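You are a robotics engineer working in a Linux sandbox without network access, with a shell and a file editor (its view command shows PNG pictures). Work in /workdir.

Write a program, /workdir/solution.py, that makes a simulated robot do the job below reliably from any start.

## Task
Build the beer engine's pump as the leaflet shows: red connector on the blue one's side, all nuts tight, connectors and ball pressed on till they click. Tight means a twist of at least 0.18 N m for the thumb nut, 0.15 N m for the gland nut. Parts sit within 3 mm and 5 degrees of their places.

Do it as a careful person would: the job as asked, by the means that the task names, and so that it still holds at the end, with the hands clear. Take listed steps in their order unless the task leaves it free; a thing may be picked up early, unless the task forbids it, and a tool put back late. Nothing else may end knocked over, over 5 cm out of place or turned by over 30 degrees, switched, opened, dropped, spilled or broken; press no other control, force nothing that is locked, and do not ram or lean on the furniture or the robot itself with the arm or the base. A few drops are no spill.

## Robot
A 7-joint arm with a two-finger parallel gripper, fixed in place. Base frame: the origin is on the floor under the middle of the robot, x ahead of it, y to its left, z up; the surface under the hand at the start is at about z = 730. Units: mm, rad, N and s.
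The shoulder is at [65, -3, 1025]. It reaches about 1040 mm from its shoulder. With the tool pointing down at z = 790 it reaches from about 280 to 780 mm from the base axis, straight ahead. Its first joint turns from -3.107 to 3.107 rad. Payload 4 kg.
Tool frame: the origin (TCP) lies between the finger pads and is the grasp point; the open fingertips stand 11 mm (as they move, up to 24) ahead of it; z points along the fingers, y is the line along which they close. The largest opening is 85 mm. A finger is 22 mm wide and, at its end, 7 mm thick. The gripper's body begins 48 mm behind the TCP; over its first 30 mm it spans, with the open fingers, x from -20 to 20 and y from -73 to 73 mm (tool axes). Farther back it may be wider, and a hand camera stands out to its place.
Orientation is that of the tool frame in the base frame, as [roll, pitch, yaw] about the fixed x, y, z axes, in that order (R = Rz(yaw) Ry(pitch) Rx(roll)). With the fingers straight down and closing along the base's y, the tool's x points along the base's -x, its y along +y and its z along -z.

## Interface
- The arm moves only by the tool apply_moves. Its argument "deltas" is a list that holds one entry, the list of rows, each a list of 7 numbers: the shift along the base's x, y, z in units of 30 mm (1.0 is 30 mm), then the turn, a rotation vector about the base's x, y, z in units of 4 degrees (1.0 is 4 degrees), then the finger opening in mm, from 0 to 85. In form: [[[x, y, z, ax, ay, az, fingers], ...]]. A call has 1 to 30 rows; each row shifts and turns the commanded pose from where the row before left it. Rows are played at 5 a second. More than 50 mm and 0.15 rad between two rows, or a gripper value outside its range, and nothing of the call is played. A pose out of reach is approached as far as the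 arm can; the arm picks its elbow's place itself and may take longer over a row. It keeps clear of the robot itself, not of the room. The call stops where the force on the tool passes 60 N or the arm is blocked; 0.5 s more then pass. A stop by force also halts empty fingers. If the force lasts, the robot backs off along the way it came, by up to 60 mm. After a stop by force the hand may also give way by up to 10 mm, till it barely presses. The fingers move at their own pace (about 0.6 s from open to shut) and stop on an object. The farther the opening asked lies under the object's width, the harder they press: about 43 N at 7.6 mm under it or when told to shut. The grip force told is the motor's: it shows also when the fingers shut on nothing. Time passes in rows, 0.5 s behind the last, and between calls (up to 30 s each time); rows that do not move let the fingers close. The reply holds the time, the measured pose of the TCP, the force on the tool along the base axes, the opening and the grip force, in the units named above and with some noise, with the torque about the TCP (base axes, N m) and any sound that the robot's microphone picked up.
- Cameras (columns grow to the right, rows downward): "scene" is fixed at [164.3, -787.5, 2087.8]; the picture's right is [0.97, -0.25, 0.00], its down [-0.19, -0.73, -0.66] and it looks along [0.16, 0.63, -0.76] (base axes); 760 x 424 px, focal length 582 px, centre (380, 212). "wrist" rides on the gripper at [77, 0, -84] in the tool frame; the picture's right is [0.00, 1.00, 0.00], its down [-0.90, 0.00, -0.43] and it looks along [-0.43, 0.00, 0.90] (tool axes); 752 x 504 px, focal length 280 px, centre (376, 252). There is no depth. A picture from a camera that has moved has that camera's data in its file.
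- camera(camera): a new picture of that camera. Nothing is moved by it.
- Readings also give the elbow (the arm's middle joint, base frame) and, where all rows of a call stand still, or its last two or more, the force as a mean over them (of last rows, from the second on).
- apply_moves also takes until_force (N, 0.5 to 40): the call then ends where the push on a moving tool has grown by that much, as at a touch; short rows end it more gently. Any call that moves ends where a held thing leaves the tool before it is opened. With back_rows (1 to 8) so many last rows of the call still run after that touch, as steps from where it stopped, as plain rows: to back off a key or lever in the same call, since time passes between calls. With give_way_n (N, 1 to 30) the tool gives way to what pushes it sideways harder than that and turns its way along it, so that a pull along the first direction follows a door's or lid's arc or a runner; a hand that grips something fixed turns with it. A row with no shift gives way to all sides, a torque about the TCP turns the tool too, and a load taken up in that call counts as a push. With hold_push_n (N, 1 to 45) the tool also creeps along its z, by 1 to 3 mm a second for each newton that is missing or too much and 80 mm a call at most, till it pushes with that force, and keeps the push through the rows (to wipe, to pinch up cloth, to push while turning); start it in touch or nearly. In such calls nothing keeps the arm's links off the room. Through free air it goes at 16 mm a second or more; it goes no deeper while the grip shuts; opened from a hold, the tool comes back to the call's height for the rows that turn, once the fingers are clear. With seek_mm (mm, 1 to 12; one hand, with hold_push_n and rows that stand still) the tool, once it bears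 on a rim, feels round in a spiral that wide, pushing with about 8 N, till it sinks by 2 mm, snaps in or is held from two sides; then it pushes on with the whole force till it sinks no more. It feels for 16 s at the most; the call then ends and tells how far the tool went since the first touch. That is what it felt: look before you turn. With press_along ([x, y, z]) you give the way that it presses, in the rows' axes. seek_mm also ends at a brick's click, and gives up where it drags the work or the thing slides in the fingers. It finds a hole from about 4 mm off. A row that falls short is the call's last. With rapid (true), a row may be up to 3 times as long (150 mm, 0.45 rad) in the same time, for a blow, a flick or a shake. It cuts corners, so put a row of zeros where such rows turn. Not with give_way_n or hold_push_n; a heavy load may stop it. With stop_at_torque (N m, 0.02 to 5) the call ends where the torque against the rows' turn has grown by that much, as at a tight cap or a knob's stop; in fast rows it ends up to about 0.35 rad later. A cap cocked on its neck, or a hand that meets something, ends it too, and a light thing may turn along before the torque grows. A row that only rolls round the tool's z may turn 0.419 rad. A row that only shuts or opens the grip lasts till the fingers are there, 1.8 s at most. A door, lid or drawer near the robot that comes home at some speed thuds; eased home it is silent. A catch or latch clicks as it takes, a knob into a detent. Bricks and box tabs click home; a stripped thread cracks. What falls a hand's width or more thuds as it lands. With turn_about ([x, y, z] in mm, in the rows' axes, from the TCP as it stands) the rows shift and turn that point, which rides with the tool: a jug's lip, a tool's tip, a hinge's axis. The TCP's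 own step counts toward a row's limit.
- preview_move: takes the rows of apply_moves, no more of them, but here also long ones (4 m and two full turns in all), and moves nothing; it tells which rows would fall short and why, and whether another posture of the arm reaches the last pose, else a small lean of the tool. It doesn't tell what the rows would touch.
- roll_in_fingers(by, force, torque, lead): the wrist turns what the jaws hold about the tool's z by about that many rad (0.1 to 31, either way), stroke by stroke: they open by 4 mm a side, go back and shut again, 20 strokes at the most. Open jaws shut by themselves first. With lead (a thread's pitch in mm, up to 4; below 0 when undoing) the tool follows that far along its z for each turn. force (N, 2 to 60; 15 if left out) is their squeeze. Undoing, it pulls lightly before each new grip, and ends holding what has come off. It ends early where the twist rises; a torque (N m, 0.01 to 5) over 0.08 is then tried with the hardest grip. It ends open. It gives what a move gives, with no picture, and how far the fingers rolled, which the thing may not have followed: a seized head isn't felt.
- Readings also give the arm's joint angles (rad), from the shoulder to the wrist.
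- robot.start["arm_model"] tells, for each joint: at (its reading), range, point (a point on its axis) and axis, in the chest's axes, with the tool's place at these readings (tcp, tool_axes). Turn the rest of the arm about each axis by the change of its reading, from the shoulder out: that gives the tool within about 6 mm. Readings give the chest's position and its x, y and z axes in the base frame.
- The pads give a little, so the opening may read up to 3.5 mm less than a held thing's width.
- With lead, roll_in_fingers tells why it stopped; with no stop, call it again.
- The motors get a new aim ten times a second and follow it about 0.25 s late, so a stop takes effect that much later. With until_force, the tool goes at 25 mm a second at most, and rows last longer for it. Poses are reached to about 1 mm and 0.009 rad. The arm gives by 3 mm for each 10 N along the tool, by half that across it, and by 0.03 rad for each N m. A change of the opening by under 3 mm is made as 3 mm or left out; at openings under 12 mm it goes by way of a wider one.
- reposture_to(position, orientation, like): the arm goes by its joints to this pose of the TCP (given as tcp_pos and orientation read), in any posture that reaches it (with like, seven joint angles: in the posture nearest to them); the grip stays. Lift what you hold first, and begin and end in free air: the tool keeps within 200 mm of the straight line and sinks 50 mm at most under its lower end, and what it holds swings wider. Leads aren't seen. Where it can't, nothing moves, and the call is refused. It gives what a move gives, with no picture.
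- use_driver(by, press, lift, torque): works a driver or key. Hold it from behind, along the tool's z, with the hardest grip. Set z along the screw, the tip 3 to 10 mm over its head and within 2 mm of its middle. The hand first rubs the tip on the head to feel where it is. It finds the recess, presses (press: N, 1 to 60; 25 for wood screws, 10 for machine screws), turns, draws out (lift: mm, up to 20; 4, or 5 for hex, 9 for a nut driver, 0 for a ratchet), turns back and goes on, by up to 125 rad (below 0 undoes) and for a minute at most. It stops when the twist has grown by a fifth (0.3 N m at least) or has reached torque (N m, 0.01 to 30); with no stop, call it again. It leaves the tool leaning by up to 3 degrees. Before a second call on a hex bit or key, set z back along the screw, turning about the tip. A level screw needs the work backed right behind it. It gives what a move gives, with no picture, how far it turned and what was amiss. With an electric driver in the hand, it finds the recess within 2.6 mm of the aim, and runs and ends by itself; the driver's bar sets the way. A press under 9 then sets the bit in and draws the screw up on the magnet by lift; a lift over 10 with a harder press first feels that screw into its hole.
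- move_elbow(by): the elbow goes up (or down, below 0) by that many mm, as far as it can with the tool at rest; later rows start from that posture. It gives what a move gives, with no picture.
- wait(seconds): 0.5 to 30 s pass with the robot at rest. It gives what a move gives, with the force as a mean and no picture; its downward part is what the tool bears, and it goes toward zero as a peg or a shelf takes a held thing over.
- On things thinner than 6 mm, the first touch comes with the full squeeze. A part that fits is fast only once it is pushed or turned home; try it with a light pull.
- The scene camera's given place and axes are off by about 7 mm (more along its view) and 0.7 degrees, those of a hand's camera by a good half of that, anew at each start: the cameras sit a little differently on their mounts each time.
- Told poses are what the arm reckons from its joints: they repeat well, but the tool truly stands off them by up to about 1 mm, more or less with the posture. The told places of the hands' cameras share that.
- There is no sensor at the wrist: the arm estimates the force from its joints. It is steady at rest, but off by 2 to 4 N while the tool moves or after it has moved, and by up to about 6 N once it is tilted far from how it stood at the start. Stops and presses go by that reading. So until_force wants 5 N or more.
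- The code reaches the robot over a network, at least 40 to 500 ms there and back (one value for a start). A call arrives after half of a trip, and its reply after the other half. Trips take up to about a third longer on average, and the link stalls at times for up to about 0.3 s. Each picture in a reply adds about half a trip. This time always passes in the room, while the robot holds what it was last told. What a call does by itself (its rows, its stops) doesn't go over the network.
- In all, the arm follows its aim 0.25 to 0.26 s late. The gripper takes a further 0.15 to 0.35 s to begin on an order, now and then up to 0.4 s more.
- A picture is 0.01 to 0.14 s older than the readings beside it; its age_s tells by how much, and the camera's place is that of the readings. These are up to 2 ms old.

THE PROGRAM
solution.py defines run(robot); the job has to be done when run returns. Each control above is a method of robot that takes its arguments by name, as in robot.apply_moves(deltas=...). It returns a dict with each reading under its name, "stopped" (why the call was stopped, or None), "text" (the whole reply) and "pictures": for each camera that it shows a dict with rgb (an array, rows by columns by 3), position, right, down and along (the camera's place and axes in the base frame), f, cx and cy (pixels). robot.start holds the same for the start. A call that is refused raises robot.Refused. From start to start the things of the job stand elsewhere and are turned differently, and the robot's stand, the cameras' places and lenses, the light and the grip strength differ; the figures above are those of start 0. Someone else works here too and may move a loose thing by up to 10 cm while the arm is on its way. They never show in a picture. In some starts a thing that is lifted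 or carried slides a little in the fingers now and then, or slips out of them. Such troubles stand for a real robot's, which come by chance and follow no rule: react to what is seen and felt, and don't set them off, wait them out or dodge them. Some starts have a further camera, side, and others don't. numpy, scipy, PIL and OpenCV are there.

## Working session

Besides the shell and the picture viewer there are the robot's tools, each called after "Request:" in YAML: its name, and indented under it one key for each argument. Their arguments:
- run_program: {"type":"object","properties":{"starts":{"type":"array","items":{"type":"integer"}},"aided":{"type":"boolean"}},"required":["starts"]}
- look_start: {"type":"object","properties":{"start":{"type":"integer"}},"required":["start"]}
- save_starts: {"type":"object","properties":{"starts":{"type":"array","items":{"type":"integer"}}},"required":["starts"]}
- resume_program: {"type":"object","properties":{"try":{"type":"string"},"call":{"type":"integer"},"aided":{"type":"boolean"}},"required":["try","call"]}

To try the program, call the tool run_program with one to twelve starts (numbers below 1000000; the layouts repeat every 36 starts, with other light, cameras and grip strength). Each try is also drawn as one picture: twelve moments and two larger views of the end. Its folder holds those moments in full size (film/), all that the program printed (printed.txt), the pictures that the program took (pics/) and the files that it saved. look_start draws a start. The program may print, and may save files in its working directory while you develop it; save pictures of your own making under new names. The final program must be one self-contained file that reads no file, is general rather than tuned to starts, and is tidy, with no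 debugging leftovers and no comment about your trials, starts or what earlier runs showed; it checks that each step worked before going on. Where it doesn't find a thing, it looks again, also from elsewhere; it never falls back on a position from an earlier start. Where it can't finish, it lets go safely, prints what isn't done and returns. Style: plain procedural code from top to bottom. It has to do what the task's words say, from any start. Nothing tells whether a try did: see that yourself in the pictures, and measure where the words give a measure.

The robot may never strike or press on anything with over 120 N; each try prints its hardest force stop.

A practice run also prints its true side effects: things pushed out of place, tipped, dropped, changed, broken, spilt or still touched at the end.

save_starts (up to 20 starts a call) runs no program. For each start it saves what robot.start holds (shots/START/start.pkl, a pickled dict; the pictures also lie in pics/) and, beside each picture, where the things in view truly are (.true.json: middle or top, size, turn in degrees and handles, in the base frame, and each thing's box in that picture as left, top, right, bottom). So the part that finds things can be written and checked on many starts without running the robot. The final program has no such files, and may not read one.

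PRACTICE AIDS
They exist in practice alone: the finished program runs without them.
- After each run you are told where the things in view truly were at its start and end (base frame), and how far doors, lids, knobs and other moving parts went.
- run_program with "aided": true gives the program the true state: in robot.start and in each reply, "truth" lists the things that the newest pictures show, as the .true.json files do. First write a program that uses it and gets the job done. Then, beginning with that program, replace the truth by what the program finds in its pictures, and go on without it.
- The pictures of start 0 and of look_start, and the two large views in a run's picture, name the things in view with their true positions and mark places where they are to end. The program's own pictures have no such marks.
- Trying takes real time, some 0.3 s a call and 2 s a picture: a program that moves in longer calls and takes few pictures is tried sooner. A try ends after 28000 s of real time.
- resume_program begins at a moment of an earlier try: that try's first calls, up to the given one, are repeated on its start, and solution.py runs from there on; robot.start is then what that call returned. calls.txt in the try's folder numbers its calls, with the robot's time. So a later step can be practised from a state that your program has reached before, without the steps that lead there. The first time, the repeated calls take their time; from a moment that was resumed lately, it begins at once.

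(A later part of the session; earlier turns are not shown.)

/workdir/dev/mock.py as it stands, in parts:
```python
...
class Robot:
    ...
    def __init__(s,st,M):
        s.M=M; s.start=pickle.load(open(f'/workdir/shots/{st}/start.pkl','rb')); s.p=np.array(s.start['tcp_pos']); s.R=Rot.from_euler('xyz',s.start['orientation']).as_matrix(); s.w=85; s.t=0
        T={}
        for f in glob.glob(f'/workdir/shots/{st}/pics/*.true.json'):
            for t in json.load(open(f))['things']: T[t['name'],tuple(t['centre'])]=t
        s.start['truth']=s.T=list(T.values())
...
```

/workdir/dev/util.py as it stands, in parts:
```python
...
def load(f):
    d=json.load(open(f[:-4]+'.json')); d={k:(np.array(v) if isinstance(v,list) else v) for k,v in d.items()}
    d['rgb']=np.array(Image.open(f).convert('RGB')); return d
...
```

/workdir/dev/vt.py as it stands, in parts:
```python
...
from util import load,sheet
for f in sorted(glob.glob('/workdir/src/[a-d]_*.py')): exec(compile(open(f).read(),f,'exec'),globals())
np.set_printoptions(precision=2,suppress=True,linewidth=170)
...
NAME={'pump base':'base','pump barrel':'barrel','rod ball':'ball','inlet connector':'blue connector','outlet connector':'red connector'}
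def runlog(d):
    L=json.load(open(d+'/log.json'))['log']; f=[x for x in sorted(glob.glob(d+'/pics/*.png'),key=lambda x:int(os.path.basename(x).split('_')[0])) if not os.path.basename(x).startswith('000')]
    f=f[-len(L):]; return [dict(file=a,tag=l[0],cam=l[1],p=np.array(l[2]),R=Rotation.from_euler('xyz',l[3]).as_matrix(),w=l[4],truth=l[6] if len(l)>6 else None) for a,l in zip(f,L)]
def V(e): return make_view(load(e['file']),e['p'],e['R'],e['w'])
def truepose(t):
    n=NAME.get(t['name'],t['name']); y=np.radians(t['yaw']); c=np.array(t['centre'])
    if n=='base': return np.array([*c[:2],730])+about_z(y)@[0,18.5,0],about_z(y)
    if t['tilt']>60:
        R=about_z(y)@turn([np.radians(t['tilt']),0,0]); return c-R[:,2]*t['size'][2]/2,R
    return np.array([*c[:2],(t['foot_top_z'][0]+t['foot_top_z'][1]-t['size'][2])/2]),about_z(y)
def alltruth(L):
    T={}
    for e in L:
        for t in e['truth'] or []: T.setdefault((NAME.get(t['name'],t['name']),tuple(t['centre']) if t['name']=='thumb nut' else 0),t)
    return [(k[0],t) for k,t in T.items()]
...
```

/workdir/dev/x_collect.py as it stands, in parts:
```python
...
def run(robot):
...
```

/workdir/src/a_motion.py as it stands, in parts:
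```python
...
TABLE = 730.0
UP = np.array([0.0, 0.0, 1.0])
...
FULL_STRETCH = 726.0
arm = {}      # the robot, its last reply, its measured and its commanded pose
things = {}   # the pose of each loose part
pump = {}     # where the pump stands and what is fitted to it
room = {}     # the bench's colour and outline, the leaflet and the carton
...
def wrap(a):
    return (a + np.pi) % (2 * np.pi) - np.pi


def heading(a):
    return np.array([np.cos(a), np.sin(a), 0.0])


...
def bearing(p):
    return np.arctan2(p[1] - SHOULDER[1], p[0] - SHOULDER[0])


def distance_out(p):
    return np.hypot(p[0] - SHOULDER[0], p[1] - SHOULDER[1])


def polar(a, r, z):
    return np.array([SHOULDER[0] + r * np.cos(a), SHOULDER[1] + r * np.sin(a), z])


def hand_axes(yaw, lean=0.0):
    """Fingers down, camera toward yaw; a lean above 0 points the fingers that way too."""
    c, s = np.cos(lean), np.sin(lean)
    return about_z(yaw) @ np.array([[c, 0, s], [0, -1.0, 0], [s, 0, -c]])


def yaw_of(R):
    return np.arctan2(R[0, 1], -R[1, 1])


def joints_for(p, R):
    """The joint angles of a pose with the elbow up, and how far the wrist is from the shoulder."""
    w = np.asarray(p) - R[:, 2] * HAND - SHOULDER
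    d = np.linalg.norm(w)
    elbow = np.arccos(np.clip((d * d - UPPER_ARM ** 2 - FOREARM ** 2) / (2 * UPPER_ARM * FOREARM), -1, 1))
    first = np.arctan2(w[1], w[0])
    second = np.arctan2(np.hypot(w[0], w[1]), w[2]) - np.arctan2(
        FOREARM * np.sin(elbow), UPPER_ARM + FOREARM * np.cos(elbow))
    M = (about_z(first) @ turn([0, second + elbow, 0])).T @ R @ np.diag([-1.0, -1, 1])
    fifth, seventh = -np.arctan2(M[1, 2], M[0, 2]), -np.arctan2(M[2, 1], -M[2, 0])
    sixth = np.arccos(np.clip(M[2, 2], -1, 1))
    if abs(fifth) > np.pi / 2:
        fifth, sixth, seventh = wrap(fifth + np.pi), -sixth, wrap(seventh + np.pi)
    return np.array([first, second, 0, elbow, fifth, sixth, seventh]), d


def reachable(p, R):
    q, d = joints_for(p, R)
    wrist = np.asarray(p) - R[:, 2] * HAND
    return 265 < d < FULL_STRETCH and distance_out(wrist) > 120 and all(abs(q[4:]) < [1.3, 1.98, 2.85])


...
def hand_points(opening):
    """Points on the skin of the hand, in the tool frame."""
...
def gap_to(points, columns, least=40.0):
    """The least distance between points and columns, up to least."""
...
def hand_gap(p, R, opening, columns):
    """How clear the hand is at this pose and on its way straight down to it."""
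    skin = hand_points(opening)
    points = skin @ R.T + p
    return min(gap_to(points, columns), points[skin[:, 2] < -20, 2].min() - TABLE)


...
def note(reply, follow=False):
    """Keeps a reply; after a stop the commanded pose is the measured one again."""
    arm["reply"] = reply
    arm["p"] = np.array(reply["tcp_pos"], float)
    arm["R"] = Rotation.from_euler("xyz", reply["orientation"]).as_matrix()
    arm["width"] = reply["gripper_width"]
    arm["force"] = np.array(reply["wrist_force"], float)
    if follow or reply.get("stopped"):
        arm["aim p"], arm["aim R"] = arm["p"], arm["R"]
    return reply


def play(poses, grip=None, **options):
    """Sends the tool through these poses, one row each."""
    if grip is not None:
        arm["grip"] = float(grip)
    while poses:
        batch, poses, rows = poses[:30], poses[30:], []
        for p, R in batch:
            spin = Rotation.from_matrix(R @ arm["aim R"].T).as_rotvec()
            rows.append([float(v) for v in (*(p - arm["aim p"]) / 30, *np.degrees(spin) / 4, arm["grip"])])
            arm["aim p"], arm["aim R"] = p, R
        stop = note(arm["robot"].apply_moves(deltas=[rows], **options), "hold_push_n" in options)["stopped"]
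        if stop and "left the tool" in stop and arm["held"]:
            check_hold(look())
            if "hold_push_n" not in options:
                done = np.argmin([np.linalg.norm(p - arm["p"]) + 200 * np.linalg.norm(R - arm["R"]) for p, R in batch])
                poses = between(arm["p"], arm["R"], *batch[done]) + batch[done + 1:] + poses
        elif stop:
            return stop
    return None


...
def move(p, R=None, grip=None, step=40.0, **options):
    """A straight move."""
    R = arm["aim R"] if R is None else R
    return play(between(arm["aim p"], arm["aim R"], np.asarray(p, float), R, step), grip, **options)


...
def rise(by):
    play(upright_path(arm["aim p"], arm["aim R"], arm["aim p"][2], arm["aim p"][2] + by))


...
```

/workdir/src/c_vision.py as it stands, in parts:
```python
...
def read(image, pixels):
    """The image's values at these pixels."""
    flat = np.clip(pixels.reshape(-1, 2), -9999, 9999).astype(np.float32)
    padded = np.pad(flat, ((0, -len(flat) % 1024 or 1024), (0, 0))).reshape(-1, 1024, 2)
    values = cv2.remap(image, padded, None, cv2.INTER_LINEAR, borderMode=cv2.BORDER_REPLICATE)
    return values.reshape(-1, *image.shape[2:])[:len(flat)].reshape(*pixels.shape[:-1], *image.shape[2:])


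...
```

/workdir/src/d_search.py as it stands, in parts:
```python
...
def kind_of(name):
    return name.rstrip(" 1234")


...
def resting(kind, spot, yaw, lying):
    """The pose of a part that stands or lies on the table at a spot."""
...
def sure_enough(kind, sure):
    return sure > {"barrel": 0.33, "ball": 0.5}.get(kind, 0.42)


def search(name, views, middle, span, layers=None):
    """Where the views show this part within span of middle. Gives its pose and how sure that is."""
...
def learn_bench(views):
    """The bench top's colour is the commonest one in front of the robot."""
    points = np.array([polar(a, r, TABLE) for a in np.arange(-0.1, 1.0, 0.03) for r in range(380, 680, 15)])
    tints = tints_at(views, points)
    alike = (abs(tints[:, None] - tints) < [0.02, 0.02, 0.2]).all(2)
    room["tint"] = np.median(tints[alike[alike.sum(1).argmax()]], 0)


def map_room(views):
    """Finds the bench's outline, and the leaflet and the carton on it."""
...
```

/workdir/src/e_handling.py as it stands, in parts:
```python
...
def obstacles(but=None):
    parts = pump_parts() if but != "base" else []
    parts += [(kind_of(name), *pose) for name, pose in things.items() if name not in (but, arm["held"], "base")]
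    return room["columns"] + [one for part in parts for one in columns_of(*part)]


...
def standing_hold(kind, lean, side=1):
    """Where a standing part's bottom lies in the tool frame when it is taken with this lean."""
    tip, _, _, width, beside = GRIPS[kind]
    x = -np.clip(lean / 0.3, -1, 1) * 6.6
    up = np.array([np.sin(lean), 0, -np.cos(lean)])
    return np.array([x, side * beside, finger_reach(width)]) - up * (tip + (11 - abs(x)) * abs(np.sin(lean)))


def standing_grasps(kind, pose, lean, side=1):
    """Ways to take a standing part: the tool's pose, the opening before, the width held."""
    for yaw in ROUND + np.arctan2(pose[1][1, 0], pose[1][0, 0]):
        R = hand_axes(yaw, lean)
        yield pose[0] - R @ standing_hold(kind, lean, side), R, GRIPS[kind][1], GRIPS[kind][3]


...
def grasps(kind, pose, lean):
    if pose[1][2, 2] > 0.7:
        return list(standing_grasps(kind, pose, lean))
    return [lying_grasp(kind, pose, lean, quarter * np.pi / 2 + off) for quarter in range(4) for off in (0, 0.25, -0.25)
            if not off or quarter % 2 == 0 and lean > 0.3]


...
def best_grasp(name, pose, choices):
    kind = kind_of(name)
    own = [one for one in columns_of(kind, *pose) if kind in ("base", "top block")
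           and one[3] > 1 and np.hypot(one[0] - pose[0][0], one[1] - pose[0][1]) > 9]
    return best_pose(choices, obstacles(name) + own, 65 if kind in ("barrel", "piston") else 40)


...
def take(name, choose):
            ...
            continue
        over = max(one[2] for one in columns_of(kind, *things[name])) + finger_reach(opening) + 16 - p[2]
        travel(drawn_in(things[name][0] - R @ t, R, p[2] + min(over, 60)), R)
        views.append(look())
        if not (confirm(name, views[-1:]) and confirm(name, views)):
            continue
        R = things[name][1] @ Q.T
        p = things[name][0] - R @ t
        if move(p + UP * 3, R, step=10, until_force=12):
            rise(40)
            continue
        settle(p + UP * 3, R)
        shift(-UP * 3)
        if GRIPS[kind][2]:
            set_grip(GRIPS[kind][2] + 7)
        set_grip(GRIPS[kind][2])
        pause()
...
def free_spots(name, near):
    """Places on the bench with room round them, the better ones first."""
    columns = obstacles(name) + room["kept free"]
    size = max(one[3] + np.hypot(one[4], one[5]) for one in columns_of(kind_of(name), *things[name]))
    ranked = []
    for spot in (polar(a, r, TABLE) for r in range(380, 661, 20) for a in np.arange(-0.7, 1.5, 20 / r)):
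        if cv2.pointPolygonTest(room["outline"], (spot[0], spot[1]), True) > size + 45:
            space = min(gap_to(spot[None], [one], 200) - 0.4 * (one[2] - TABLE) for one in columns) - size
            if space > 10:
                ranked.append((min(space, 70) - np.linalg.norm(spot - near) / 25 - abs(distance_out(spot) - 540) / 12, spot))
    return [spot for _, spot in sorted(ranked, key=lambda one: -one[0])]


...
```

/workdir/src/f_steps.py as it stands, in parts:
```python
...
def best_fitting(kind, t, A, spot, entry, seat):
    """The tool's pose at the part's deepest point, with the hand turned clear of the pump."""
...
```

View /workdir/start0/pics/000_scene.png

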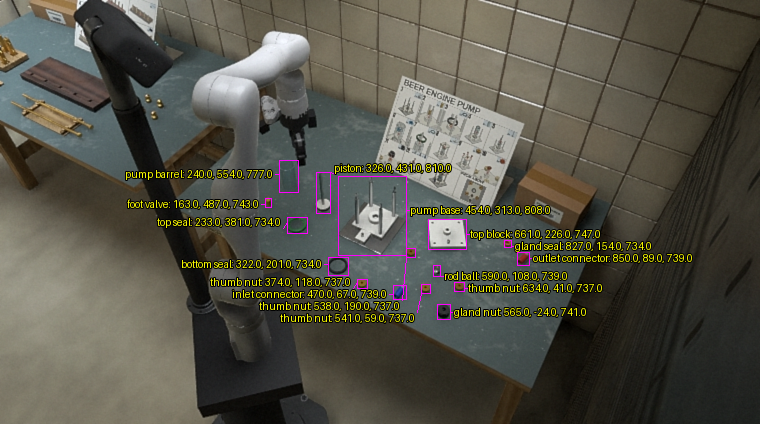

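```bash
cd /workdir; python3 - <<'E'
import json,glob,numpy as np
for st in (0,1,2,3):
    T={}
    for f in glob.glob(f'shots/{st}/pics/*.true.json'):
        d=json.load(open(f))
        for t in d['things']: T[t['name'],tuple(t['centre'])]=t
    print(st,list(d.keys()))
    if st==0:
        for t in T.values(): print({k:v for k,v in t.items() if k!='box'})
import collections
C=collections.Counter()
for st in range(36):
    T={}
    for f in glob.glob(f'shots/{st}/pics/*.true.json'):
        for t in json.load(open(f))['things']: T[t['name'],tuple(t['centre'])]=t
    for k in T: C[k[0]]+=1
print(C)
E
cat dev/t8.py; cat dev/t7.py; ls runs/016_start38 | head; sed -n 1,20p runs/016_start38/calls.txt
```

```text
0 ['time_s', 'things']
{'name': 'pump base', 'centre': [454.0, 313.0, 808.0], 'size': [150.0, 155.0, 156.0], 'yaw': -45.0, 'tilt': 0, 'foot_top_z': [730.0, 886.0]}
{'name': 'foot valve', 'centre': [163.0, 487.0, 743.0], 'size': [16.0, 16.0, 27.0], 'yaw': 89.0, 'tilt': 0, 'foot_top_z': [730.0, 757.0]}
{'name': 'bottom seal', 'centre': [322.0, 201.0, 734.0], 'size': [58.0, 58.0, 8.0], 'yaw': 8.0, 'tilt': 0, 'foot_top_z': [730.0, 738.0]}
{'name': 'pump barrel', 'centre': [240.0, 554.0, 777.0], 'size': [51.0, 51.0, 95.0], 'yaw': -149.0, 'tilt': 0, 'foot_top_z': [730.0, 825.0]}
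{'name': 'piston', 'centre': [326.0, 431.0, 810.0], 'size': [42.0, 42.0, 160.0], 'yaw': 6.0, 'tilt': 0, 'foot_top_z': [730.0, 889.0]}
{'name': 'top seal', 'centre': [233.0, 381.0, 734.0], 'size': [60.0, 60.0, 9.0], 'yaw': -171.0, 'tilt': 0, 'foot_top_z': [730.0, 739.0]}
{'name': 'top block', 'centre': [661.0, 226.0, 747.0], 'size': [104.0, 104.0, 35.0], 'yaw': -14.0, 'tilt': 0, 'foot_top_z': [730.0, 765.0]}
{'name': 'gland seal', 'centre': [827.0, 154.0, 734.0], 'size': [20.0, 20.0, 9.0], 'yaw': -123.0, 'tilt': 0, 'foot_top_z': [730.0, 739.0]}
{'name': 'thumb nut', 'centre': [374.0, 118.0, 737.0], 'size': [26.0, 26.0, 15.0], 'yaw': 51.0, 'tilt': 0, 'foot_top_z': [730.0, 745.0]}
{'name': 'thumb nut', 'centre': [538.0, 190.0, 737.0], 'size': [26.0, 26.0, 15.0], 'yaw': 18.0, 'tilt': 0, 'foot_top_z': [730.0, 745.0]}
{'name': 'thumb nut', 'centre': [634.0, 41.0, 737.0], 'size': [26.0, 26.0, 15.0], 'yaw': -98.0, 'tilt': 0, 'foot_top_z': [730.0, 745.0]}
{'name': 'thumb nut', 'centre': [541.0, 59.0, 737.0], 'size': [26.0, 26.0, 15.0], 'yaw': 58.0, 'tilt': 0, 'foot_top_z': [730.0, 745.0]}
{'name': 'gland nut', 'centre': [565.0, -24.0, 741.0], 'size': [35.0, 35.0, 21.0], 'yaw': -83.0, 'tilt': 0, 'foot_top_z': [730.0, 751.0]}
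{'name': 'rod ball', 'centre': [590.0, 108.0, 739.0], 'size': [21.0, 20.0, 33.0], 'yaw': -22.0, 'tilt': 84, 'foot_top_z': [728.0, 751.0]}
{'name': 'inlet connector', 'centre': [470.0, 67.0, 739.0], 'size': [19.0, 18.0, 40.0], 'yaw': 133.0, 'tilt': 90, 'foot_top_z': [730.0, 748.0]}
{'name': 'outlet connector', 'centre': [850.0, 89.0, 739.0], 'size': [19.0, 18.0, 40.0], 'yaw': 123.0, 'tilt': 90, 'foot_top_z': [730.0, 748.0]}
1 ['time_s', 'things']
2 ['time_s', 'things']
3 ['time_s', 'things']
Counter({'thumb nut': 143, 'pump base': 36, 'foot valve': 36, 'bottom seal': 36, 'pump barrel': 36, 'piston': 36, 'top seal': 36, 'top block': 36, 'gland nut': 36, 'inlet connector': 36, 'rod ball': 35, 'flap valve': 35, 'gland seal': 33, 'outlet connector': 6})
from vt import *
TR=pickle.load(open('dev/tr016.pkl','rb')); ims=[]
for d in sorted(TR)[int(sys.argv[1])::2]:
  L=runlog(d); arm['trim']=TR[d]; E=[e for e in L if e['tag'] in ('first','base')]+[e for e in L if e['tag']=='survey'][-5:]; B=[V(e) for e in E]; T=alltruth(E); t0=time.time()
  room.clear(); learn_bench(B); best=map_room(B); layers={}; out=[]
  for k in list(SHAPES)[1:]:
    f=search(k,B,[520,200],700,8 if k=='thumb nut' else 4,layers); tr=[truepose(t) for n,t in T if n==k]; o=''
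    for s,p,R in f[:len(tr)+1]:
        e=min([np.linalg.norm(p-q)+(10*np.linalg.norm(R[:,2]-Q[:,2]) if k!='top block' else 10*np.linalg.norm(R-Q)) for q,Q in tr] or [99]); o+=' %.0f%s'%(100*s,'' if e<4 else '(%.0f)'%e if e<40 else 'x')
    out.append(k[:1]+k.split()[-1][:3]+o)
  print(d[-2:],len(B),'leaf %.2f'%best[0],len(room['columns']),'%.0fs'%(time.time()-t0),'|'.join(out),flush=True)
from vt import *
TR=pickle.load(open('dev/tr016.pkl','rb')); ims=[]
for d in sorted(TR):
  L=runlog(d); arm['trim']=np.zeros(6); E=[e for e in L if e['tag'] in ('first',)]; B=[V(e) for e in E]; T=dict(alltruth(L)); t0=time.time()
  learn_bench(B); best=map_room(B); t1=time.time(); f=search('base',B,[520,200],550,5); p,R=truepose(T['base'])
  t=T.get('leaflet',T['base']); y=np.radians(t['yaw']); n=about_z(y)@[0,1,0]; c=np.array(t['centre']); n=n*np.sign(n@(c-SHOULDER)); e=c-n*96.5
  print(d[-7:],room['tint'],'leaf %.2f'%best[0],about_z(-best[2])@(best[1]-e)*[1,1,0],'%.2f'%wrap(best[2]-np.arctan2(n[1],n[0])),len(room['columns']),'base',['%.2f'%x[0] for x in f],f[0][1]-p,'%.3f'%Rotation.from_matrix(f[0][2]@R.T).magnitude(),'%.1f %.1f'%(t1-t0,time.time()-t1))
  g=cells([600,200],800,4,0); im=np.clip((np.exp(tints_at(B,g)[...,2])-15)*1.3,0,255).astype(np.uint8); im=np.dstack([im]*3)
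  px=lambda P:((np.array(P)-g[0,0,:2])/4).astype(np.int32)
  cv2.polylines(im,[px(room['outline'])],True,(0,255,0))
  for c in room['columns'][:1]+room['columns'][9:]: cv2.polylines(im,[px(cv2.boxPoints(((c[0],c[1]),(2*c[4],2*c[5]),np.degrees(c[6]))))],True,(255,0,0))
  ims.append(im[::-1])
sheet(ims,4)
calls.txt
film
film.png
log.json
out.txt
pics
printed.txt
solution.py
1 1.0 s apply_moves
2 8.5 s reposture_to
3 9.7 s apply_moves
4 9.8 s camera
5 11.6 s apply_moves
6 11.6 s camera
7 13.6 s apply_moves
8 13.7 s camera
9 15.5 s apply_moves
10 15.6 s camera
11 17.5 s apply_moves
12 17.5 s camera
13 20.8 s apply_moves
14 20.8 s camera
15 24.1 s apply_moves
16 24.1 s camera
17 26.8 s apply_moves
18 26.8 s camera
19 33.5 s apply_moves
20 34.6 s apply_moves
```

```bash
cd /workdir; sed -i "s/\[a-d\]_\*.py/[a-f]_*.py/" dev/vt.py; cat > dev/t11.py <<'E'
from vt import *
TR=pickle.load(open('dev/tr016.pkl','rb'))
for d in sorted(TR)[int(sys.argv[1])::2]:
  L=runlog(d); arm['trim']=TR[d]; E=[e for e in L if e['tag'] in ('first','base')]+[e for e in L if e['tag']=='survey'][-5:]; B=[V(e) for e in E]; T=alltruth(E); t0=time.time()
  room.clear(); things.clear(); pump.clear(); pump['fitted']={}; arm['held']=None; learn_bench(B); map_room(B); layers={}; out=[]
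  p,R,sure=search('base',B,[520,200],550); pump['p'],pump['R']=p,R
  for name in sorted((step[0] for step in STEPS), key=lambda name: name in ("barrel", "ball")):
    k=kind_of(name); p,R,s=search(name,B,[520,200],700,layers); tr=[truepose(t) for n,t in T if n==k]
    if sure_enough(k,s): things[name]=p,R
    e=min([np.linalg.norm(p-q)+(10*np.linalg.norm(R[:,2]-Q[:,2]) if k!='top block' else 10*np.linalg.norm(R-Q)) for q,Q in tr] or [0]) if p is not None else 99
    out.append(k[:1]+k.split()[-1][:3]+' %.0f%s'%(100*s,'' if e<4 else '(%.0f)'%e if e<40 else 'x'))
  print(d[-2:],len(B),'base %.2f'%sure,len(room['columns']),'%.0fs'%(time.time()-t0),'|'.join(out),flush=True)
  pickle.dump((room,things,pump),open('dev/world%d.pkl'%(int(d[-2:])%36),'wb'))
E
export OMP_NUM_THREADS=1 OPENBLAS_NUM_THREADS=1; (python3 dev/t11.py 0 > /tmp/o0 2>&1 & python3 dev/t11.py 1 > /tmp/o1 2>&1; wait); cat /tmp/o0 /tmp/o1
```

```text
38 15 base 0.83 9 8s fval 85|bsea 87|ppis 78|fval 83|tsea 83|tblo 80|tnut 71|tnut 80|tnut 72|tnut 75|gsea 87|gnut 79|bcon 72|rcon 72|bbar 55|bbal 76
41 15 base 0.77 10 6s fval 74|bsea 91|ppis 84|fval 84|tsea 90|tblo 79|tnut 84|tnut 85|tnut 83|tnut 80|gsea 88|gnut 81|bcon 81|rcon 77|bbar 66|bbal 77
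47 15 base 0.85 9 8s fval 82|bsea 91|ppis 78|fval 81|tsea 84|tblo 85|tnut 86|tnut 85|tnut 84|tnut 85|gsea 88|gnut 87|bcon 81|rcon 85|bbar 62(4)|bbal 83
58 17 base 0.85 9 6s fval 91|bsea 91|ppis 87|fval 86|tsea 90|tblo 90|tnut 88|tnut 81|tnut 89|tnut 85|gsea 91|gnut 79|bcon 85|rcon 81|bbar 67|bbal 75
61 15 base 0.77 10 10s fval 83|bsea 78|ppis 68|fval 76|tsea 82|tblo 78|tnut 72|tnut 80|tnut 76|tnut 80|gsea 86|gnut 74|bcon 75|rcon 73|bbar 43|bbal 60
67 17 base 0.87 9 8s fval 87|bsea 75|ppis 84|fval 77|tsea 87|tblo 78|tnut 71|tnut 86|tnut 68|tnut 90|gsea 94|gnut 73|bcon 84|rcon 77|bbar 70|bbal 80
40 17 base 0.82 9 7s fval 79|bsea 90|ppis 85|fval 76|tsea 83|tblo 71|tnut 80|tnut 75|tnut 70|tnut 90|gsea 79|gnut 79|bcon 72|rcon 72|bbar 55|bbal 68
45 17 base 0.86 9 6s fval 81|bsea 92|ppis 82|fval 86|tsea 86|tblo 83|tnut 88|tnut 88|tnut 80|tnut 86|gsea 93|gnut 80|bcon 82|rcon 76|bbar 61|bbal 81
52 15 base 0.84 9 8s fval 65|bsea 86|ppis 78|fval 73|tsea 84|tblo 73(5)|tnut 84|tnut 72|tnut 69(5)|tnut 84|gsea 72|gnut 72|bcon 73(4)|rcon 70|bbar 59|bbal 69(4)
60 17 base 0.79 9 12s fval 79|bsea 84|ppis 79|fval 78|tsea 83|tblo 79|tnut 83|tnut 76|tnut 73|tnut 78|gsea 85|gnut 75|bcon 66|rcon 76|bbar 52|bbal 66
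65 15 base 0.84 10 6s fval 82|bsea 91|ppis 85|fval 85|tsea 90|tblo 84|tnut 88|tnut 85|tnut 81|tnut 81|gsea 92|gnut 83|bcon 81|rcon 84|bbar 39|bbal 72
71 17 base 0.86 9 7s fval 81|bsea 91|ppis 83|fval 86|tsea 92|tblo 87|tnut 89|tnut 84|tnut 88|tnut 86|gsea 94|gnut 84|bcon 85|rcon 88|bbar 70|bbal 84
```

```bash
cd /workdir; cat > dev/mock2.py <<'E'
"""Kinematic stand-in with faked vision."""
from vt import *
import traceback
G=globals()
def world(st):
    room.clear(); things.clear(); pump.clear()
    if os.path.exists(f'/workdir/dev/world{st}.pkl'):
        r,t,p=pickle.load(open(f'/workdir/dev/world{st}.pkl','rb')); room.update(r); things.update(t); pump.update(p)
    else:
        T={}
        for f in glob.glob(f'/workdir/shots/{st}/pics/*.true.json'):
            for t in json.load(open(f))['things']: T[t['name'],tuple(t['centre'])]=t
        n=0; room['columns']=[]
        for t in T.values():
            k=NAME.get(t['name'],t['name']); p,R=truepose(t)
            if k=='thumb nut': n+=1; k+=f' {n}'
            if k=='base': pump['p'],pump['R']=p,R
            else: things[k]=p,R
        P=np.array([p[:2]+70*heading(a)[:2] for p,R in things.values() for a in ROUND]+[pump['p'][:2]+150*heading(a)[:2] for a in ROUND],np.float32)
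        room['outline']=cv2.boxPoints(cv2.minAreaRect(P)); pump['fitted']={}; arm['held']=None
        rng=np.random.default_rng(st)
        for s in STEPS:
            while s[0] not in things:
                q=np.array([*rng.uniform([0,-500],[1000,900]),TABLE])
                if cv2.pointPolygonTest(room['outline'],(q[0],q[1]),True)>70 and gap_to(q[None],obstacles())>35 and distance_out(q)<900:
                    things[s[0]]=resting(kind_of(s[0]),q,rng.uniform(0,6.3),kind_of(s[0]) in LYING)
    room['kept free']=[]; pump['fitted']={}; pump['views']=[]
class Robot:
    class Refused(Exception): pass
    def __init__(s,st):
        s.start=pickle.load(open(f'/workdir/shots/{st}/start.pkl','rb')); s.p=np.array(s.start['tcp_pos']); s.R=Rotation.from_euler('xyz',s.start['orientation']).as_matrix(); s.w=85; s.t=0; s.block=0; s.pics=0; s.calls=0; s.q=None; s.target=None
    def rep(s,text=''):
        q,d=joints_for(s.p,s.R); s.calls+=1
        return dict(s.start,time=s.t,tcp_pos=list(s.p),orientation=list(Rotation.from_matrix(s.R).as_euler('xyz')),gripper_width=max(s.w,s.block),**{'joint angles':list(q)},elbow=[0,0,2000],text=text,stopped=None)
    def apply_moves(s,deltas,**k):
        assert 1<=len(deltas[0])<=30
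        for r in deltas[0]:
            assert np.linalg.norm(r[:3])*30<=50 and np.radians(np.linalg.norm(r[3:6])*4)<=.15 and 0<=r[6]<=85,r
            s.p=s.p+np.array(r[:3])*30; s.R=Rotation.from_rotvec(np.radians(r[3:6])*4).as_matrix()@s.R; s.w=r[6]; s.t+=max(.2,np.linalg.norm(r[:3])*30/25*('until_force' in k))
            q,d=joints_for(s.p,s.R)
            if d>FULL_STRETCH+6 or d<255 or abs(q[5])>2.08: say('  !reach %.0f q6 %.2f'%(d,q[5]))
            if s.q is not None and abs(q[6]+q[4]*np.cos(q[5])-s.q[6]-s.q[4]*np.cos(s.q[5]))>1: say('  !flip',s.q,q)
            s.q=q
            if COLL:
                P=hand_points(max(s.w,s.block))[::2]@s.R.T+s.p; g=gap_to(P,obstacles(s.target),5)
                if g<-0.6 and not s.fitting or P[:,2].min()<TABLE: say('  !gap %.1f z %.1f'%(g,P[:,2].min()-TABLE))
        s.t+=.7; return s.rep('heard' if 'hold_push_n' in k else '')
    def wait(s,seconds): s.t+=seconds; return s.rep()
    def move_elbow(s,by): return s.rep()
    def roll_in_fingers(s,**k): s.t+=150; s.w=max(s.w,s.block)+8; return s.rep('twist')
    def reposture_to(s,position,orientation,like): say('  reposture'); s.q=None; s.p=np.array(position); s.R=Rotation.from_euler('xyz',orientation).as_matrix(); return s.rep()
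last=[None]
def say(*a):
    k=(a[0][:6],cur[0])
    if k!=last[0]: print('   ',cur[0],[f.name for f in traceback.extract_stack()[3:-2] if f.name not in('w','play','move','shift')],*a)
    last[0]=k
cur=[''];COLL=True
def look(): arm['robot'].pics+=1
def confirm(name,views): return True
def check_hold(view): pass
def refit_pump(views,slack=4): return 0.0
def sight(kind,spot,views): return np.array(spot,float)
def fit(shape,p,R,*a,**k): return p,R,0.9
def survey(): world(ST); rise(60); move(polar(.5,450,1090),hand_axes(.5))
_take=take
def take(name,choose):
    r=arm['robot']
    def ch():
        g=choose()
        if g is not None: r.block=g[3]; r.target=name
        return g
    r.fitting=False; ok=_take(name,ch); takes.append(name) if ok else 0; return ok
_let=let_go
def let_go(*a): _let(*a); arm['robot'].block=0; arm['robot'].target=None; arm['robot'].fitting=False
_fp=fit_part
def fit_part(*s):
    cur[0]=s[0]
    return _fp(*s)
_fi=feel_in
def feel_in(*a): arm['robot'].fitting=True; return _fi(*a)
if os.path.exists('/workdir/dev/mockx.py'): exec(open('/workdir/dev/mockx.py').read())
for ST in map(int,sys.argv[1:]):
    r=Robot(ST); r.fitting=False; t=time.time(); takes=[]; cur[0]=''
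    try: run(r)
    except Exception: traceback.print_exc(file=sys.stdout)
    print(ST,'robot %.0f s, pics %d, calls %d, cpu %.0f, fitted %d'%(r.t,r.pics,r.calls,time.time()-t,len(pump['fitted'])),'extra:',{n:takes.count(n)-1 for n in set(takes) if takes.count(n)>1 or n=='base'},flush=True)
E
export OMP_NUM_THREADS=1 OPENBLAS_NUM_THREADS=1; timeout 500 python3 dev/mock2.py 2 4 2>&1 | head -80
```

```text
     ['change_posture']   reposture
Traceback (most recent call last):
  File "/workdir/dev/mock2.py", line 84, in <module>
    try: run(r)
         ~~~^^^
  File "/workdir/src/f_steps.py", line 325, in run
    survey()
    ~~~~~~^^
  File "/workdir/src/f_steps.py", line 57, in survey
    views = look_from([(polar(a, 400, 1040), hand_axes(a, 0.5)) for a in ring]
  File "/workdir/src/e_handling.py", line 78, in look_from
    views.append(look())
                 ~~~~^^
  File "/workdir/src/c_vision.py", line 35, in look
    picture = arm["robot"].camera(camera="wrist")["pictures"]["wrist"]
              ^^^^^^^^^^^^^^^^^^^
AttributeError: 'Robot' object has no attribute 'camera'
2 robot 2 s, pics 0, calls 3, cpu 0, fitted 0 extra: {}
Traceback (most recent call last):
  File "/workdir/dev/mock2.py", line 84, in <module>
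    try: run(r)
         ~~~^^^
  File "/workdir/src/f_steps.py", line 325, in run
    survey()
    ~~~~~~^^
  File "/workdir/src/f_steps.py", line 57, in survey
    views = look_from([(polar(a, 400, 1040), hand_axes(a, 0.5)) for a in ring]
  File "/workdir/src/e_handling.py", line 78, in look_from
    views.append(look())
                 ~~~~^^
  File "/workdir/src/c_vision.py", line 35, in look
    picture = arm["robot"].camera(camera="wrist")["pictures"]["wrist"]
              ^^^^^^^^^^^^^^^^^^^
AttributeError: 'Robot' object has no attribute 'camera'
4 robot 2 s, pics 0, calls 3, cpu 0, fitted 0 extra: {}
```

```bash
cd /workdir; sed -i "s#^from vt import \*#exec(open('/workdir/dev/vt.py').read())#" dev/mock2.py; export OMP_NUM_THREADS=1 OPENBLAS_NUM_THREADS=1; timeout 500 python3 dev/mock2.py 2 4 2>&1 | cut -c1-220 | head -60
```

```text
2 robot 1399 s, pics 125, calls 376, cpu 9, fitted 16 extra: {'thumb nut 3': 1, 'thumb nut 4': 1, 'barrel': 1, 'base': 0, 'blue connector': 2, 'ball': 1, 'red connector': 1}
    blue connector ['fit_part', 'seated', 'inspect', 'look_from', 'travel']   !gap -0.9 z 155.2
4 robot 1389 s, pics 124, calls 373, cpu 9, fitted 16 extra: {'thumb nut 3': 1, 'thumb nut 4': 1, 'base': 0, 'blue connector': 2, 'top block': 1, 'ball': 1, 'red connector': 1}
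```

```bash
cd /workdir; export OMP_NUM_THREADS=1 OPENBLAS_NUM_THREADS=1; (timeout 550 python3 dev/mock2.py $(seq 0 2 35) > /tmp/o0 2>&1 & timeout 550 python3 dev/mock2.py $(seq 1 2 35) > /tmp/o1 2>&1; wait); cat /tmp/o0 /tmp/o1 | sed "s/ connector//g; s/thumb nut/tn/g; s/'//g" | cut -c1-200 | head -150
```

```text
blue: the hand has no room at the pump
blue: the hand has no room at the pump
blue: the hand has no room at the pump
0 robot 1148 s, pics 85, calls 231, cpu 3, fitted 13 extra: {gland seal: 1}
2 robot 1399 s, pics 125, calls 376, cpu 9, fitted 16 extra: {tn 4: 1, tn 3: 1, blue: 2, red: 1, ball: 1, barrel: 1, base: 0}
    blue [fit_part, seated, inspect, look_from, travel]   !gap -0.9 z 155.2
4 robot 1389 s, pics 124, calls 373, cpu 9, fitted 16 extra: {tn 4: 1, top block: 1, tn 3: 1, blue: 2, red: 1, ball: 1, base: 0}
6 robot 1364 s, pics 120, calls 363, cpu 5, fitted 16 extra: {tn 3: 1, blue: 2, red: 1, ball: 1, tn 2: 1, tn 4: 1}
gland nut: the hand cannot get at it
gland nut: the hand cannot get at it
gland nut: the hand cannot get at it
    gland nut []   !reach 726 q6 2.09
8 robot 969 s, pics 79, calls 212, cpu 3, fitted 12 extra: {top block: 1}
top seal: a pose is out of reach
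top seal: a pose is out of reach
top seal: a pose is out of reach
10 robot 174 s, pics 36, calls 92, cpu 1, fitted 5 extra: {}
12 robot 1380 s, pics 121, calls 366, cpu 6, fitted 16 extra: {blue: 1, red: 2, ball: 2, piston: 1, bottom seal: 1}
    blue [fit_part, take_to_fit, take_standing, stand_up, take, take, travel]   !flip [ 0.97  0.53  0.    2.4   1.51  0.89 -2.87] [ 0.9   0.63  0.    2.41 -1.48 -0.89  0.14]
14 robot 1354 s, pics 118, calls 349, cpu 6, fitted 16 extra: {blue: 1, red: 2, ball: 2, tn 2: 1}
16 robot 1392 s, pics 124, calls 376, cpu 7, fitted 16 extra: {top block: 1, tn 3: 1, blue: 1, red: 1, ball: 2, barrel: 1, piston: 1}
18 robot 1356 s, pics 121, calls 357, cpu 5, fitted 16 extra: {tn 1: 1, blue: 2, red: 2, ball: 1, piston: 1}
20 robot 1332 s, pics 115, calls 334, cpu 5, fitted 16 extra: {blue: 1, red: 2, ball: 2}
    blue [fit_part, take_to_fit, take_standing, stand_up, take, take]   !gap -0.9 z 17.5
22 robot 1395 s, pics 123, calls 378, cpu 9, fitted 16 extra: {foot valve: 1, flap valve: 1, blue: 1, red: 2, ball: 2, tn 4: 1}
24 robot 1339 s, pics 115, calls 332, cpu 7, fitted 16 extra: {blue: 2, red: 1, ball: 2}
26 robot 1310 s, pics 112, calls 319, cpu 4, fitted 16 extra: {blue: 1, red: 1, ball: 2}
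28 robot 1296 s, pics 109, calls 307, cpu 4, fitted 16 extra: {blue: 1, red: 1, ball: 1}
30 robot 1400 s, pics 127, calls 390, cpu 6, fitted 16 extra: {foot valve: 1, flap valve: 1, blue: 1, red: 2, ball: 2, barrel: 1, bottom seal: 1}
32 robot 1318 s, pics 115, calls 336, cpu 5, fitted 16 extra: {top block: 1, blue: 1, red: 2, ball: 1}
blue: the hand has no room at the pump
blue: the hand has no room at the pump
blue: the hand has no room at the pump
    blue []   !reach 726 q6 2.09
34 robot 1138 s, pics 82, calls 218, cpu 3, fitted 13 extra: {}
1 robot 1331 s, pics 115, calls 338, cpu 5, fitted 16 extra: {ball: 2, red: 1, tn 2: 1, blue: 1}
     []   !flip [-0.27  0.4   0.    1.25 -0.    1.49 -2.99] [-0.24  0.38  0.    1.27 -0.    1.49  3.13]
blue: the hand has no room at the pump
blue: the hand has no room at the pump
blue: the hand has no room at the pump
3 robot 1197 s, pics 91, calls 257, cpu 4, fitted 13 extra: {tn 1: 1, tn 2: 1, gland nut: 1}
5 robot 1353 s, pics 118, calls 345, cpu 8, fitted 16 extra: {ball: 1, red: 1, tn 4: 1, piston: 1, blue: 1, base: 0}
    red [fit_part, take_to_fit, take_standing, stand_up, take, take, travel]   !reach 714 q6 2.12
7 robot 1329 s, pics 113, calls 333, cpu 5, fitted 16 extra: {ball: 2, red: 1, bottom seal: 1, blue: 1}
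9 robot 1343 s, pics 118, calls 346, cpu 6, fitted 16 extra: {ball: 2, red: 2, blue: 2}
11 robot 1380 s, pics 120, calls 364, cpu 7, fitted 16 extra: {ball: 2, red: 2, gland nut: 1, blue: 1, barrel: 1}
blue: the hand has no room at the pump
blue: the hand has no room at the pump
blue: the hand has no room at the pump
13 robot 1178 s, pics 88, calls 250, cpu 4, fitted 13 extra: {foot valve: 1, tn 1: 1}
15 robot 1344 s, pics 115, calls 335, cpu 5, fitted 16 extra: {ball: 1, red: 2, tn 4: 1, blue: 1}
17 robot 1303 s, pics 112, calls 318, cpu 4, fitted 16 extra: {ball: 2, red: 1, blue: 1}
blue: the hand has no room at the pump
blue: the hand has no room at the pump
blue: the hand has no room at the pump
19 robot 1176 s, pics 88, calls 251, cpu 4, fitted 13 extra: {piston: 1, gland nut: 1}
21 robot 1347 s, pics 118, calls 348, cpu 5, fitted 16 extra: {ball: 1, red: 1, bottom seal: 1, piston: 1, blue: 2}
23 robot 1344 s, pics 115, calls 337, cpu 5, fitted 16 extra: {ball: 1, red: 1, blue: 3}
25 robot 1457 s, pics 134, calls 417, cpu 8, fitted 16 extra: {ball: 2, red: 2, top seal: 1, tn 3: 1, tn 4: 1, top block: 1, blue: 2, base: 0}
blue: the hand has no room at the pump
blue: the hand has no room at the pump
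blue: the hand has no room at the pump
27 robot 1158 s, pics 85, calls 232, cpu 4, fitted 13 extra: {barrel: 1}
29 robot 1324 s, pics 115, calls 332, cpu 6, fitted 16 extra: {ball: 1, red: 1, flap valve: 1, piston: 1, blue: 1}
31 robot 1431 s, pics 130, calls 406, cpu 8, fitted 16 extra: {ball: 2, red: 2, tn 3: 1, flap valve: 1, piston: 1, top block: 1, gland nut: 1, blue: 1}
33 robot 1367 s, pics 120, calls 360, cpu 5, fitted 16 extra: {ball: 2, red: 1, tn 1: 1, gland nut: 1, blue: 2}
     []   !flip [-0.15  0.22  0.    1.3   0.    1.62 -2.99] [-0.12  0.22  0.    1.32  0.    1.61  3.14]
    red [fit_part, take_to_fit, take_standing, stand_up, take, take, travel]   !flip [-1.31  0.55  0.    2.19 -1.49  0.86  2.61] [-1.26  0.64  0.    2.19  1.52 -0.84 -0.4 ]
35 robot 1334 s, pics 115, calls 335, cpu 7, fitted 16 extra: {ball: 1, red: 1, flap valve: 1, blue: 2}
```

```bash
cd /workdir; cat > /tmp/q.py <<'E'
import sys; sys.argv=['x']
exec(open('/workdir/dev/mock2.py').read())
s=pickle.load(open('shots/0/start.pkl','rb')); print([ (j['range']) for j in s['arm_model']['joints']] if 'joints' in s['arm_model'] else s['arm_model'])
arm['held']=None
for st in range(36):
    world(st); p,R=pump['p'],pump['R']; a=bearing(p); tab=np.arctan2(R[1,0],R[0,0])-np.pi/2
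    for name,spot,entry,seat in STEPS[:13]: pump['fitted'][name]=np.array([*spot,seat]); del things[name]
    out=[]
    for lean in (-.3,-.2,-.15,-.1,0,.8,1.0):
        t,A=standing_hold('blue connector',lean),hand_axes(0,lean).T
        b=best_fitting('blue connector',t,A,INLET,38,26)
        out.append('%5.2f'%wrap(yaw_of(b[1])-tab) if b else '  -  ')
    print(st,'r %.0f a %.2f tab %.2f'%(distance_out(p),a,wrap(tab-a)),*out)
E
python3 /tmp/q.py
```

```text
{'at': [1.03655, 0.29985, -0.03543, 1.53118, 0.01065, 1.30952, 2.06856], 'range': [[-3.05433, 3.05433], [-2.19911, 2.19911], [-3.05433, 3.05433], [0.03491, 2.53073], [-3.05433, 3.05433], [-2.04204, 2.04204], [-3.05433, 3.05433]], 'point': [[60.0, 0.0, -128.4], [64.6, -2.7, 0.0], [101.8, 47.5, 201.0], [127.8, 104.0, 402.1], [218.3, 284.1, 348.5], [267.1, 374.1, 321.3], [267.0, 374.4, 153.8]], 'axis': [[0.0, 0.0, 1.0], [-0.8606, 0.5092, 0.0], [-0.1504, -0.2542, -0.9554], [-0.8774, 0.4797, 0.0105], [-0.4612, -0.8492, 0.2571], [-0.8787, 0.4773, 0.0002], [-0.0005, -0.0013, 1.0]], 'slides': [False, False, False, False, False, False, False], 'tcp': [267.0, 374.6, 11.8], 'tool_axes': [[-1.0, -0.0002, -0.0005], [-0.0002, 1.0, 0.0013], [0.0005, 0.0013, -1.0]]}
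0 r 522 a 0.68 tab -3.03  0.00   -     -     -     -   -2.62 -2.62
1 r 401 a 0.83 tab -0.03  0.00  0.00  0.00  0.00   -    2.62   -  
2 r 661 a 0.82 tab -1.94  0.00  0.00  0.00  0.00   -   -3.14 -3.14
3 r 450 a -0.10 tab 3.08  0.00   -     -     -     -     -     -  
4 r 620 a 0.73 tab 0.02   -     -     -     -     -     -     -  
5 r 686 a 0.89 tab 2.82  0.00  0.00  0.00  0.00   -   -3.14 -3.14
6 r 392 a 0.10 tab -0.19 -0.00 -0.00 -0.00 -0.00   -    2.79  2.44
7 r 525 a 0.05 tab -1.32 -0.00 -0.00 -0.00 -0.00   -   -3.14 -3.14
8 r 598 a 0.69 tab -2.59  0.00  0.00  0.00  0.00   -    2.97 -3.14
9 r 355 a -0.24 tab 0.45  0.00  0.00  0.00  0.00   -   -2.79 -2.79
10 r 444 a -0.09 tab -1.15  0.00  0.00  0.00  0.00   -   -3.14 -3.14
11 r 514 a 0.95 tab 2.94  0.00  0.00  0.00  0.00   -    2.79   -  
12 r 556 a 0.95 tab 1.52  0.00  0.00  0.00  0.00   -   -3.14 -3.14
13 r 434 a 0.79 tab 3.12 -0.17   -     -     -     -     -     -  
14 r 469 a 0.65 tab 1.66  0.00  0.00  0.00  0.00   -   -3.14 -3.14
15 r 432 a 0.11 tab 0.01 -0.00 -0.00 -0.00 -0.00   -     -     -  
16 r 574 a 0.85 tab 1.39  0.00  0.00  0.00  0.00   -   -3.14 -2.97
17 r 611 a 0.72 tab -2.73 -0.00 -0.00 -0.00 -0.00   -   -3.14 -3.14
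18 r 565 a 0.85 tab 1.83  0.00  0.00  0.00  0.00   -   -3.14 -3.14
19 r 521 a 0.87 tab 3.06 -0.17   -     -     -     -    2.62  2.62
20 r 489 a 0.70 tab 2.65 -0.00 -0.00 -0.00 -0.00   -    2.62  2.44
21 r 630 a 0.92 tab 2.95  0.00  0.00   -     -     -   -3.14 -3.14
22 r 511 a 0.18 tab -0.24  0.17  0.00  0.00  0.00   -     -     -  
23 r 592 a 0.73 tab -1.60  0.00  0.00  0.00  0.00   -   -3.14 -3.14
24 r 550 a -0.22 tab -2.95  0.00  0.00  0.00   -     -   -2.97 -2.79
25 r 710 a 0.84 tab 1.44   -     -     -     -     -   -2.62 -2.62
26 r 624 a 1.07 tab 2.87  0.00  0.00  0.00  0.00   -   -3.14 -3.14
27 r 481 a 0.88 tab 3.05  0.00   -     -     -     -     -     -  
28 r 434 a 0.72 tab -2.50  0.00  0.00  0.00  0.00   -   -2.62   -  
29 r 538 a 0.85 tab -0.22 -0.00 -0.00 -0.00 -0.00   -     -     -  
30 r 539 a 0.93 tab -0.69  0.00  0.00  0.00  0.00   -     -     -  
31 r 589 a 0.79 tab -0.16   -     -    0.00  0.00   -     -     -  
32 r 428 a 0.48 tab 0.50  0.00  0.00  0.00  0.00   -   -2.79 -2.44
33 r 421 a 0.16 tab -0.10 -0.00 -0.00 -0.00 -0.00   -     -     -  
34 r 618 a 0.66 tab -3.00  0.00   -     -     -     -   -3.14 -3.14
35 r 595 a 0.07 tab 1.60  0.00  0.00  0.00  0.00   -   -3.14 -3.14
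```

```bash
cd /workdir; cat > /tmp/q.py <<'E'
import sys; sys.argv=['x']
exec(open('/workdir/dev/mock2.py').read())
arm['held']=None
world(8); n='gland nut'; p=things[n][0]; print(p,distance_out(p),bearing(p),pump['p'],(p-pump['p'])@pump['R'])
for name,spot,entry,seat in STEPS[:12]: pump['fitted'][name]=np.array([*spot,seat]); del things[name]
for lean in FAR_LEANS:
    print(lean,[(round(yaw_of(R),1),round(hand_gap(q,R,o,obstacles(n)),1)) for q,R,o,w in grasps(n,things[n],lean) if reachable(q,R)][:12])
world(10); n='top seal'; p=things[n][0]; print(p,distance_out(p),bearing(p))
for name,spot,entry,seat in STEPS[:5]: pump['fitted'][name]=np.array([*spot,seat]); del things[name]
g=best_grasp(n,things[n],standing_grasps(n,things[n],.45)); print(g[0],yaw_of(g[1]),joints_for(*g[:2]),joints_for(g[0]+UP*60,g[1]))
E
python3 /tmp/q.py | sed 's/np.float64//g'
```

```text
[623. 455. 730.] 723.8742984800607 0.6797031452914784 [523.02 378.49 730.  ] [ 69.62 104.89   0.  ]
0.0 [((0.9), 0.6), ((1.1), -0.6), ((1.3), 1.0), ((1.5), 6.0), ((1.6), 1.7), ((1.8), 2.8), ((2.0), -3.5), ((2.2), -4.7), ((2.3), -7.6), ((2.5), -8.0), ((2.7), -4.7), ((2.9), -0.1)]
0.2 [((0.9), -9.7), ((1.1), -10.4), ((1.3), -8.5), ((1.5), -9.2), ((1.6), -2.4), ((1.8), -2.7), ((2.0), -12.8), ((2.2), -9.2), ((-0.8), -7.1), ((-0.6), -8.2), ((-0.5), -10.9), ((-0.3), -7.0)]
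-0.2 [((2.3), -7.1), ((2.5), -8.2), ((2.7), -10.9), ((2.9), -7.0), ((3.0), -1.1), ((-3.1), -11.3), ((-2.9), -11.2), ((-2.7), -18.3), ((-2.2), -11.9), ((-2.0), -9.4), ((-1.9), -8.5), ((-1.7), -9.2)]
0.35 [((0.9), -9.9), ((1.1), -10.4), ((1.3), -7.9), ((1.5), -11.3), ((1.6), -6.6), ((1.8), -12.8), ((2.0), -12.8), ((2.2), -9.2), ((-0.8), -2.4), ((-0.6), -8.2), ((-0.5), -10.9), ((-0.3), -10.1)]
-0.35 [((2.3), -2.4), ((2.5), -8.2), ((2.7), -10.9), ((2.9), -10.1), ((3.0), -10.5), ((-3.1), -11.8), ((-2.9), -12.2), ((-2.7), -18.6), ((-2.2), -11.9), ((-2.0), -9.3), ((-1.9), -7.9), ((-1.7), -11.3)]
0.5 [((0.9), -11.2), ((1.1), -11.9), ((1.3), -11.9), ((1.5), -11.9), ((1.6), -10.9), ((1.8), -12.6), ((2.0), -12.6), ((-0.6), -5.7), ((-0.5), -10.8), ((-0.3), -10.1), ((-0.1), -11.3), ((0.1), -12.2)]
0.62 [((0.9), -17.9), ((1.1), -13.5), ((1.3), -11.7), ((1.5), -12.0), ((1.6), -10.9), ((1.8), -12.7), ((2.0), -12.1), ((-0.6), -2.2), ((-0.5), -10.9), ((-0.3), -10.1), ((-0.1), -11.4), ((0.1), -11.7)]
0.74 [((0.9), -24.0), ((1.5), -11.4), ((1.6), -10.9), ((1.8), -11.8), ((2.0), -12.1), ((-0.6), -2.1), ((-0.5), -6.1), ((-0.3), -10.0), ((-0.1), -11.5), ((0.4), -27.3), ((0.6), -28.6), ((0.8), -28.0)]
0.85 [((0.9), -24.5), ((1.1), -16.6), ((1.6), -11.0), ((1.8), -12.7), ((2.0), -7.0), ((-0.6), -1.6), ((-0.5), -4.9), ((-0.3), -10.1), ((0.2), -19.8), ((0.4), -27.4), ((0.6), -28.0), ((0.8), -27.7)]
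0.95 [((0.9), -25.7), ((1.1), -18.5), ((1.6), -10.9), ((1.8), -12.8), ((2.0), -7.0), ((-0.6), 0.0), ((-0.5), -4.9), ((-0.3), -9.7), ((0.2), -24.1), ((0.4), -28.1), ((0.6), -28.6), ((0.8), -28.0)]
[405. 407. 730.] 533.5484982642159 0.8676589200566686
[402.76 405.55 755.11] 0.5759586531581289 (array([ 0.97,  0.77,  0.  ,  2.01, -1.25, -0.18,  0.89]), (404.0924769501594)) (array([ 0.97,  0.63,  0.  ,  1.99,  1.01,  0.2 , -1.36]), (409.8498644067142))
```

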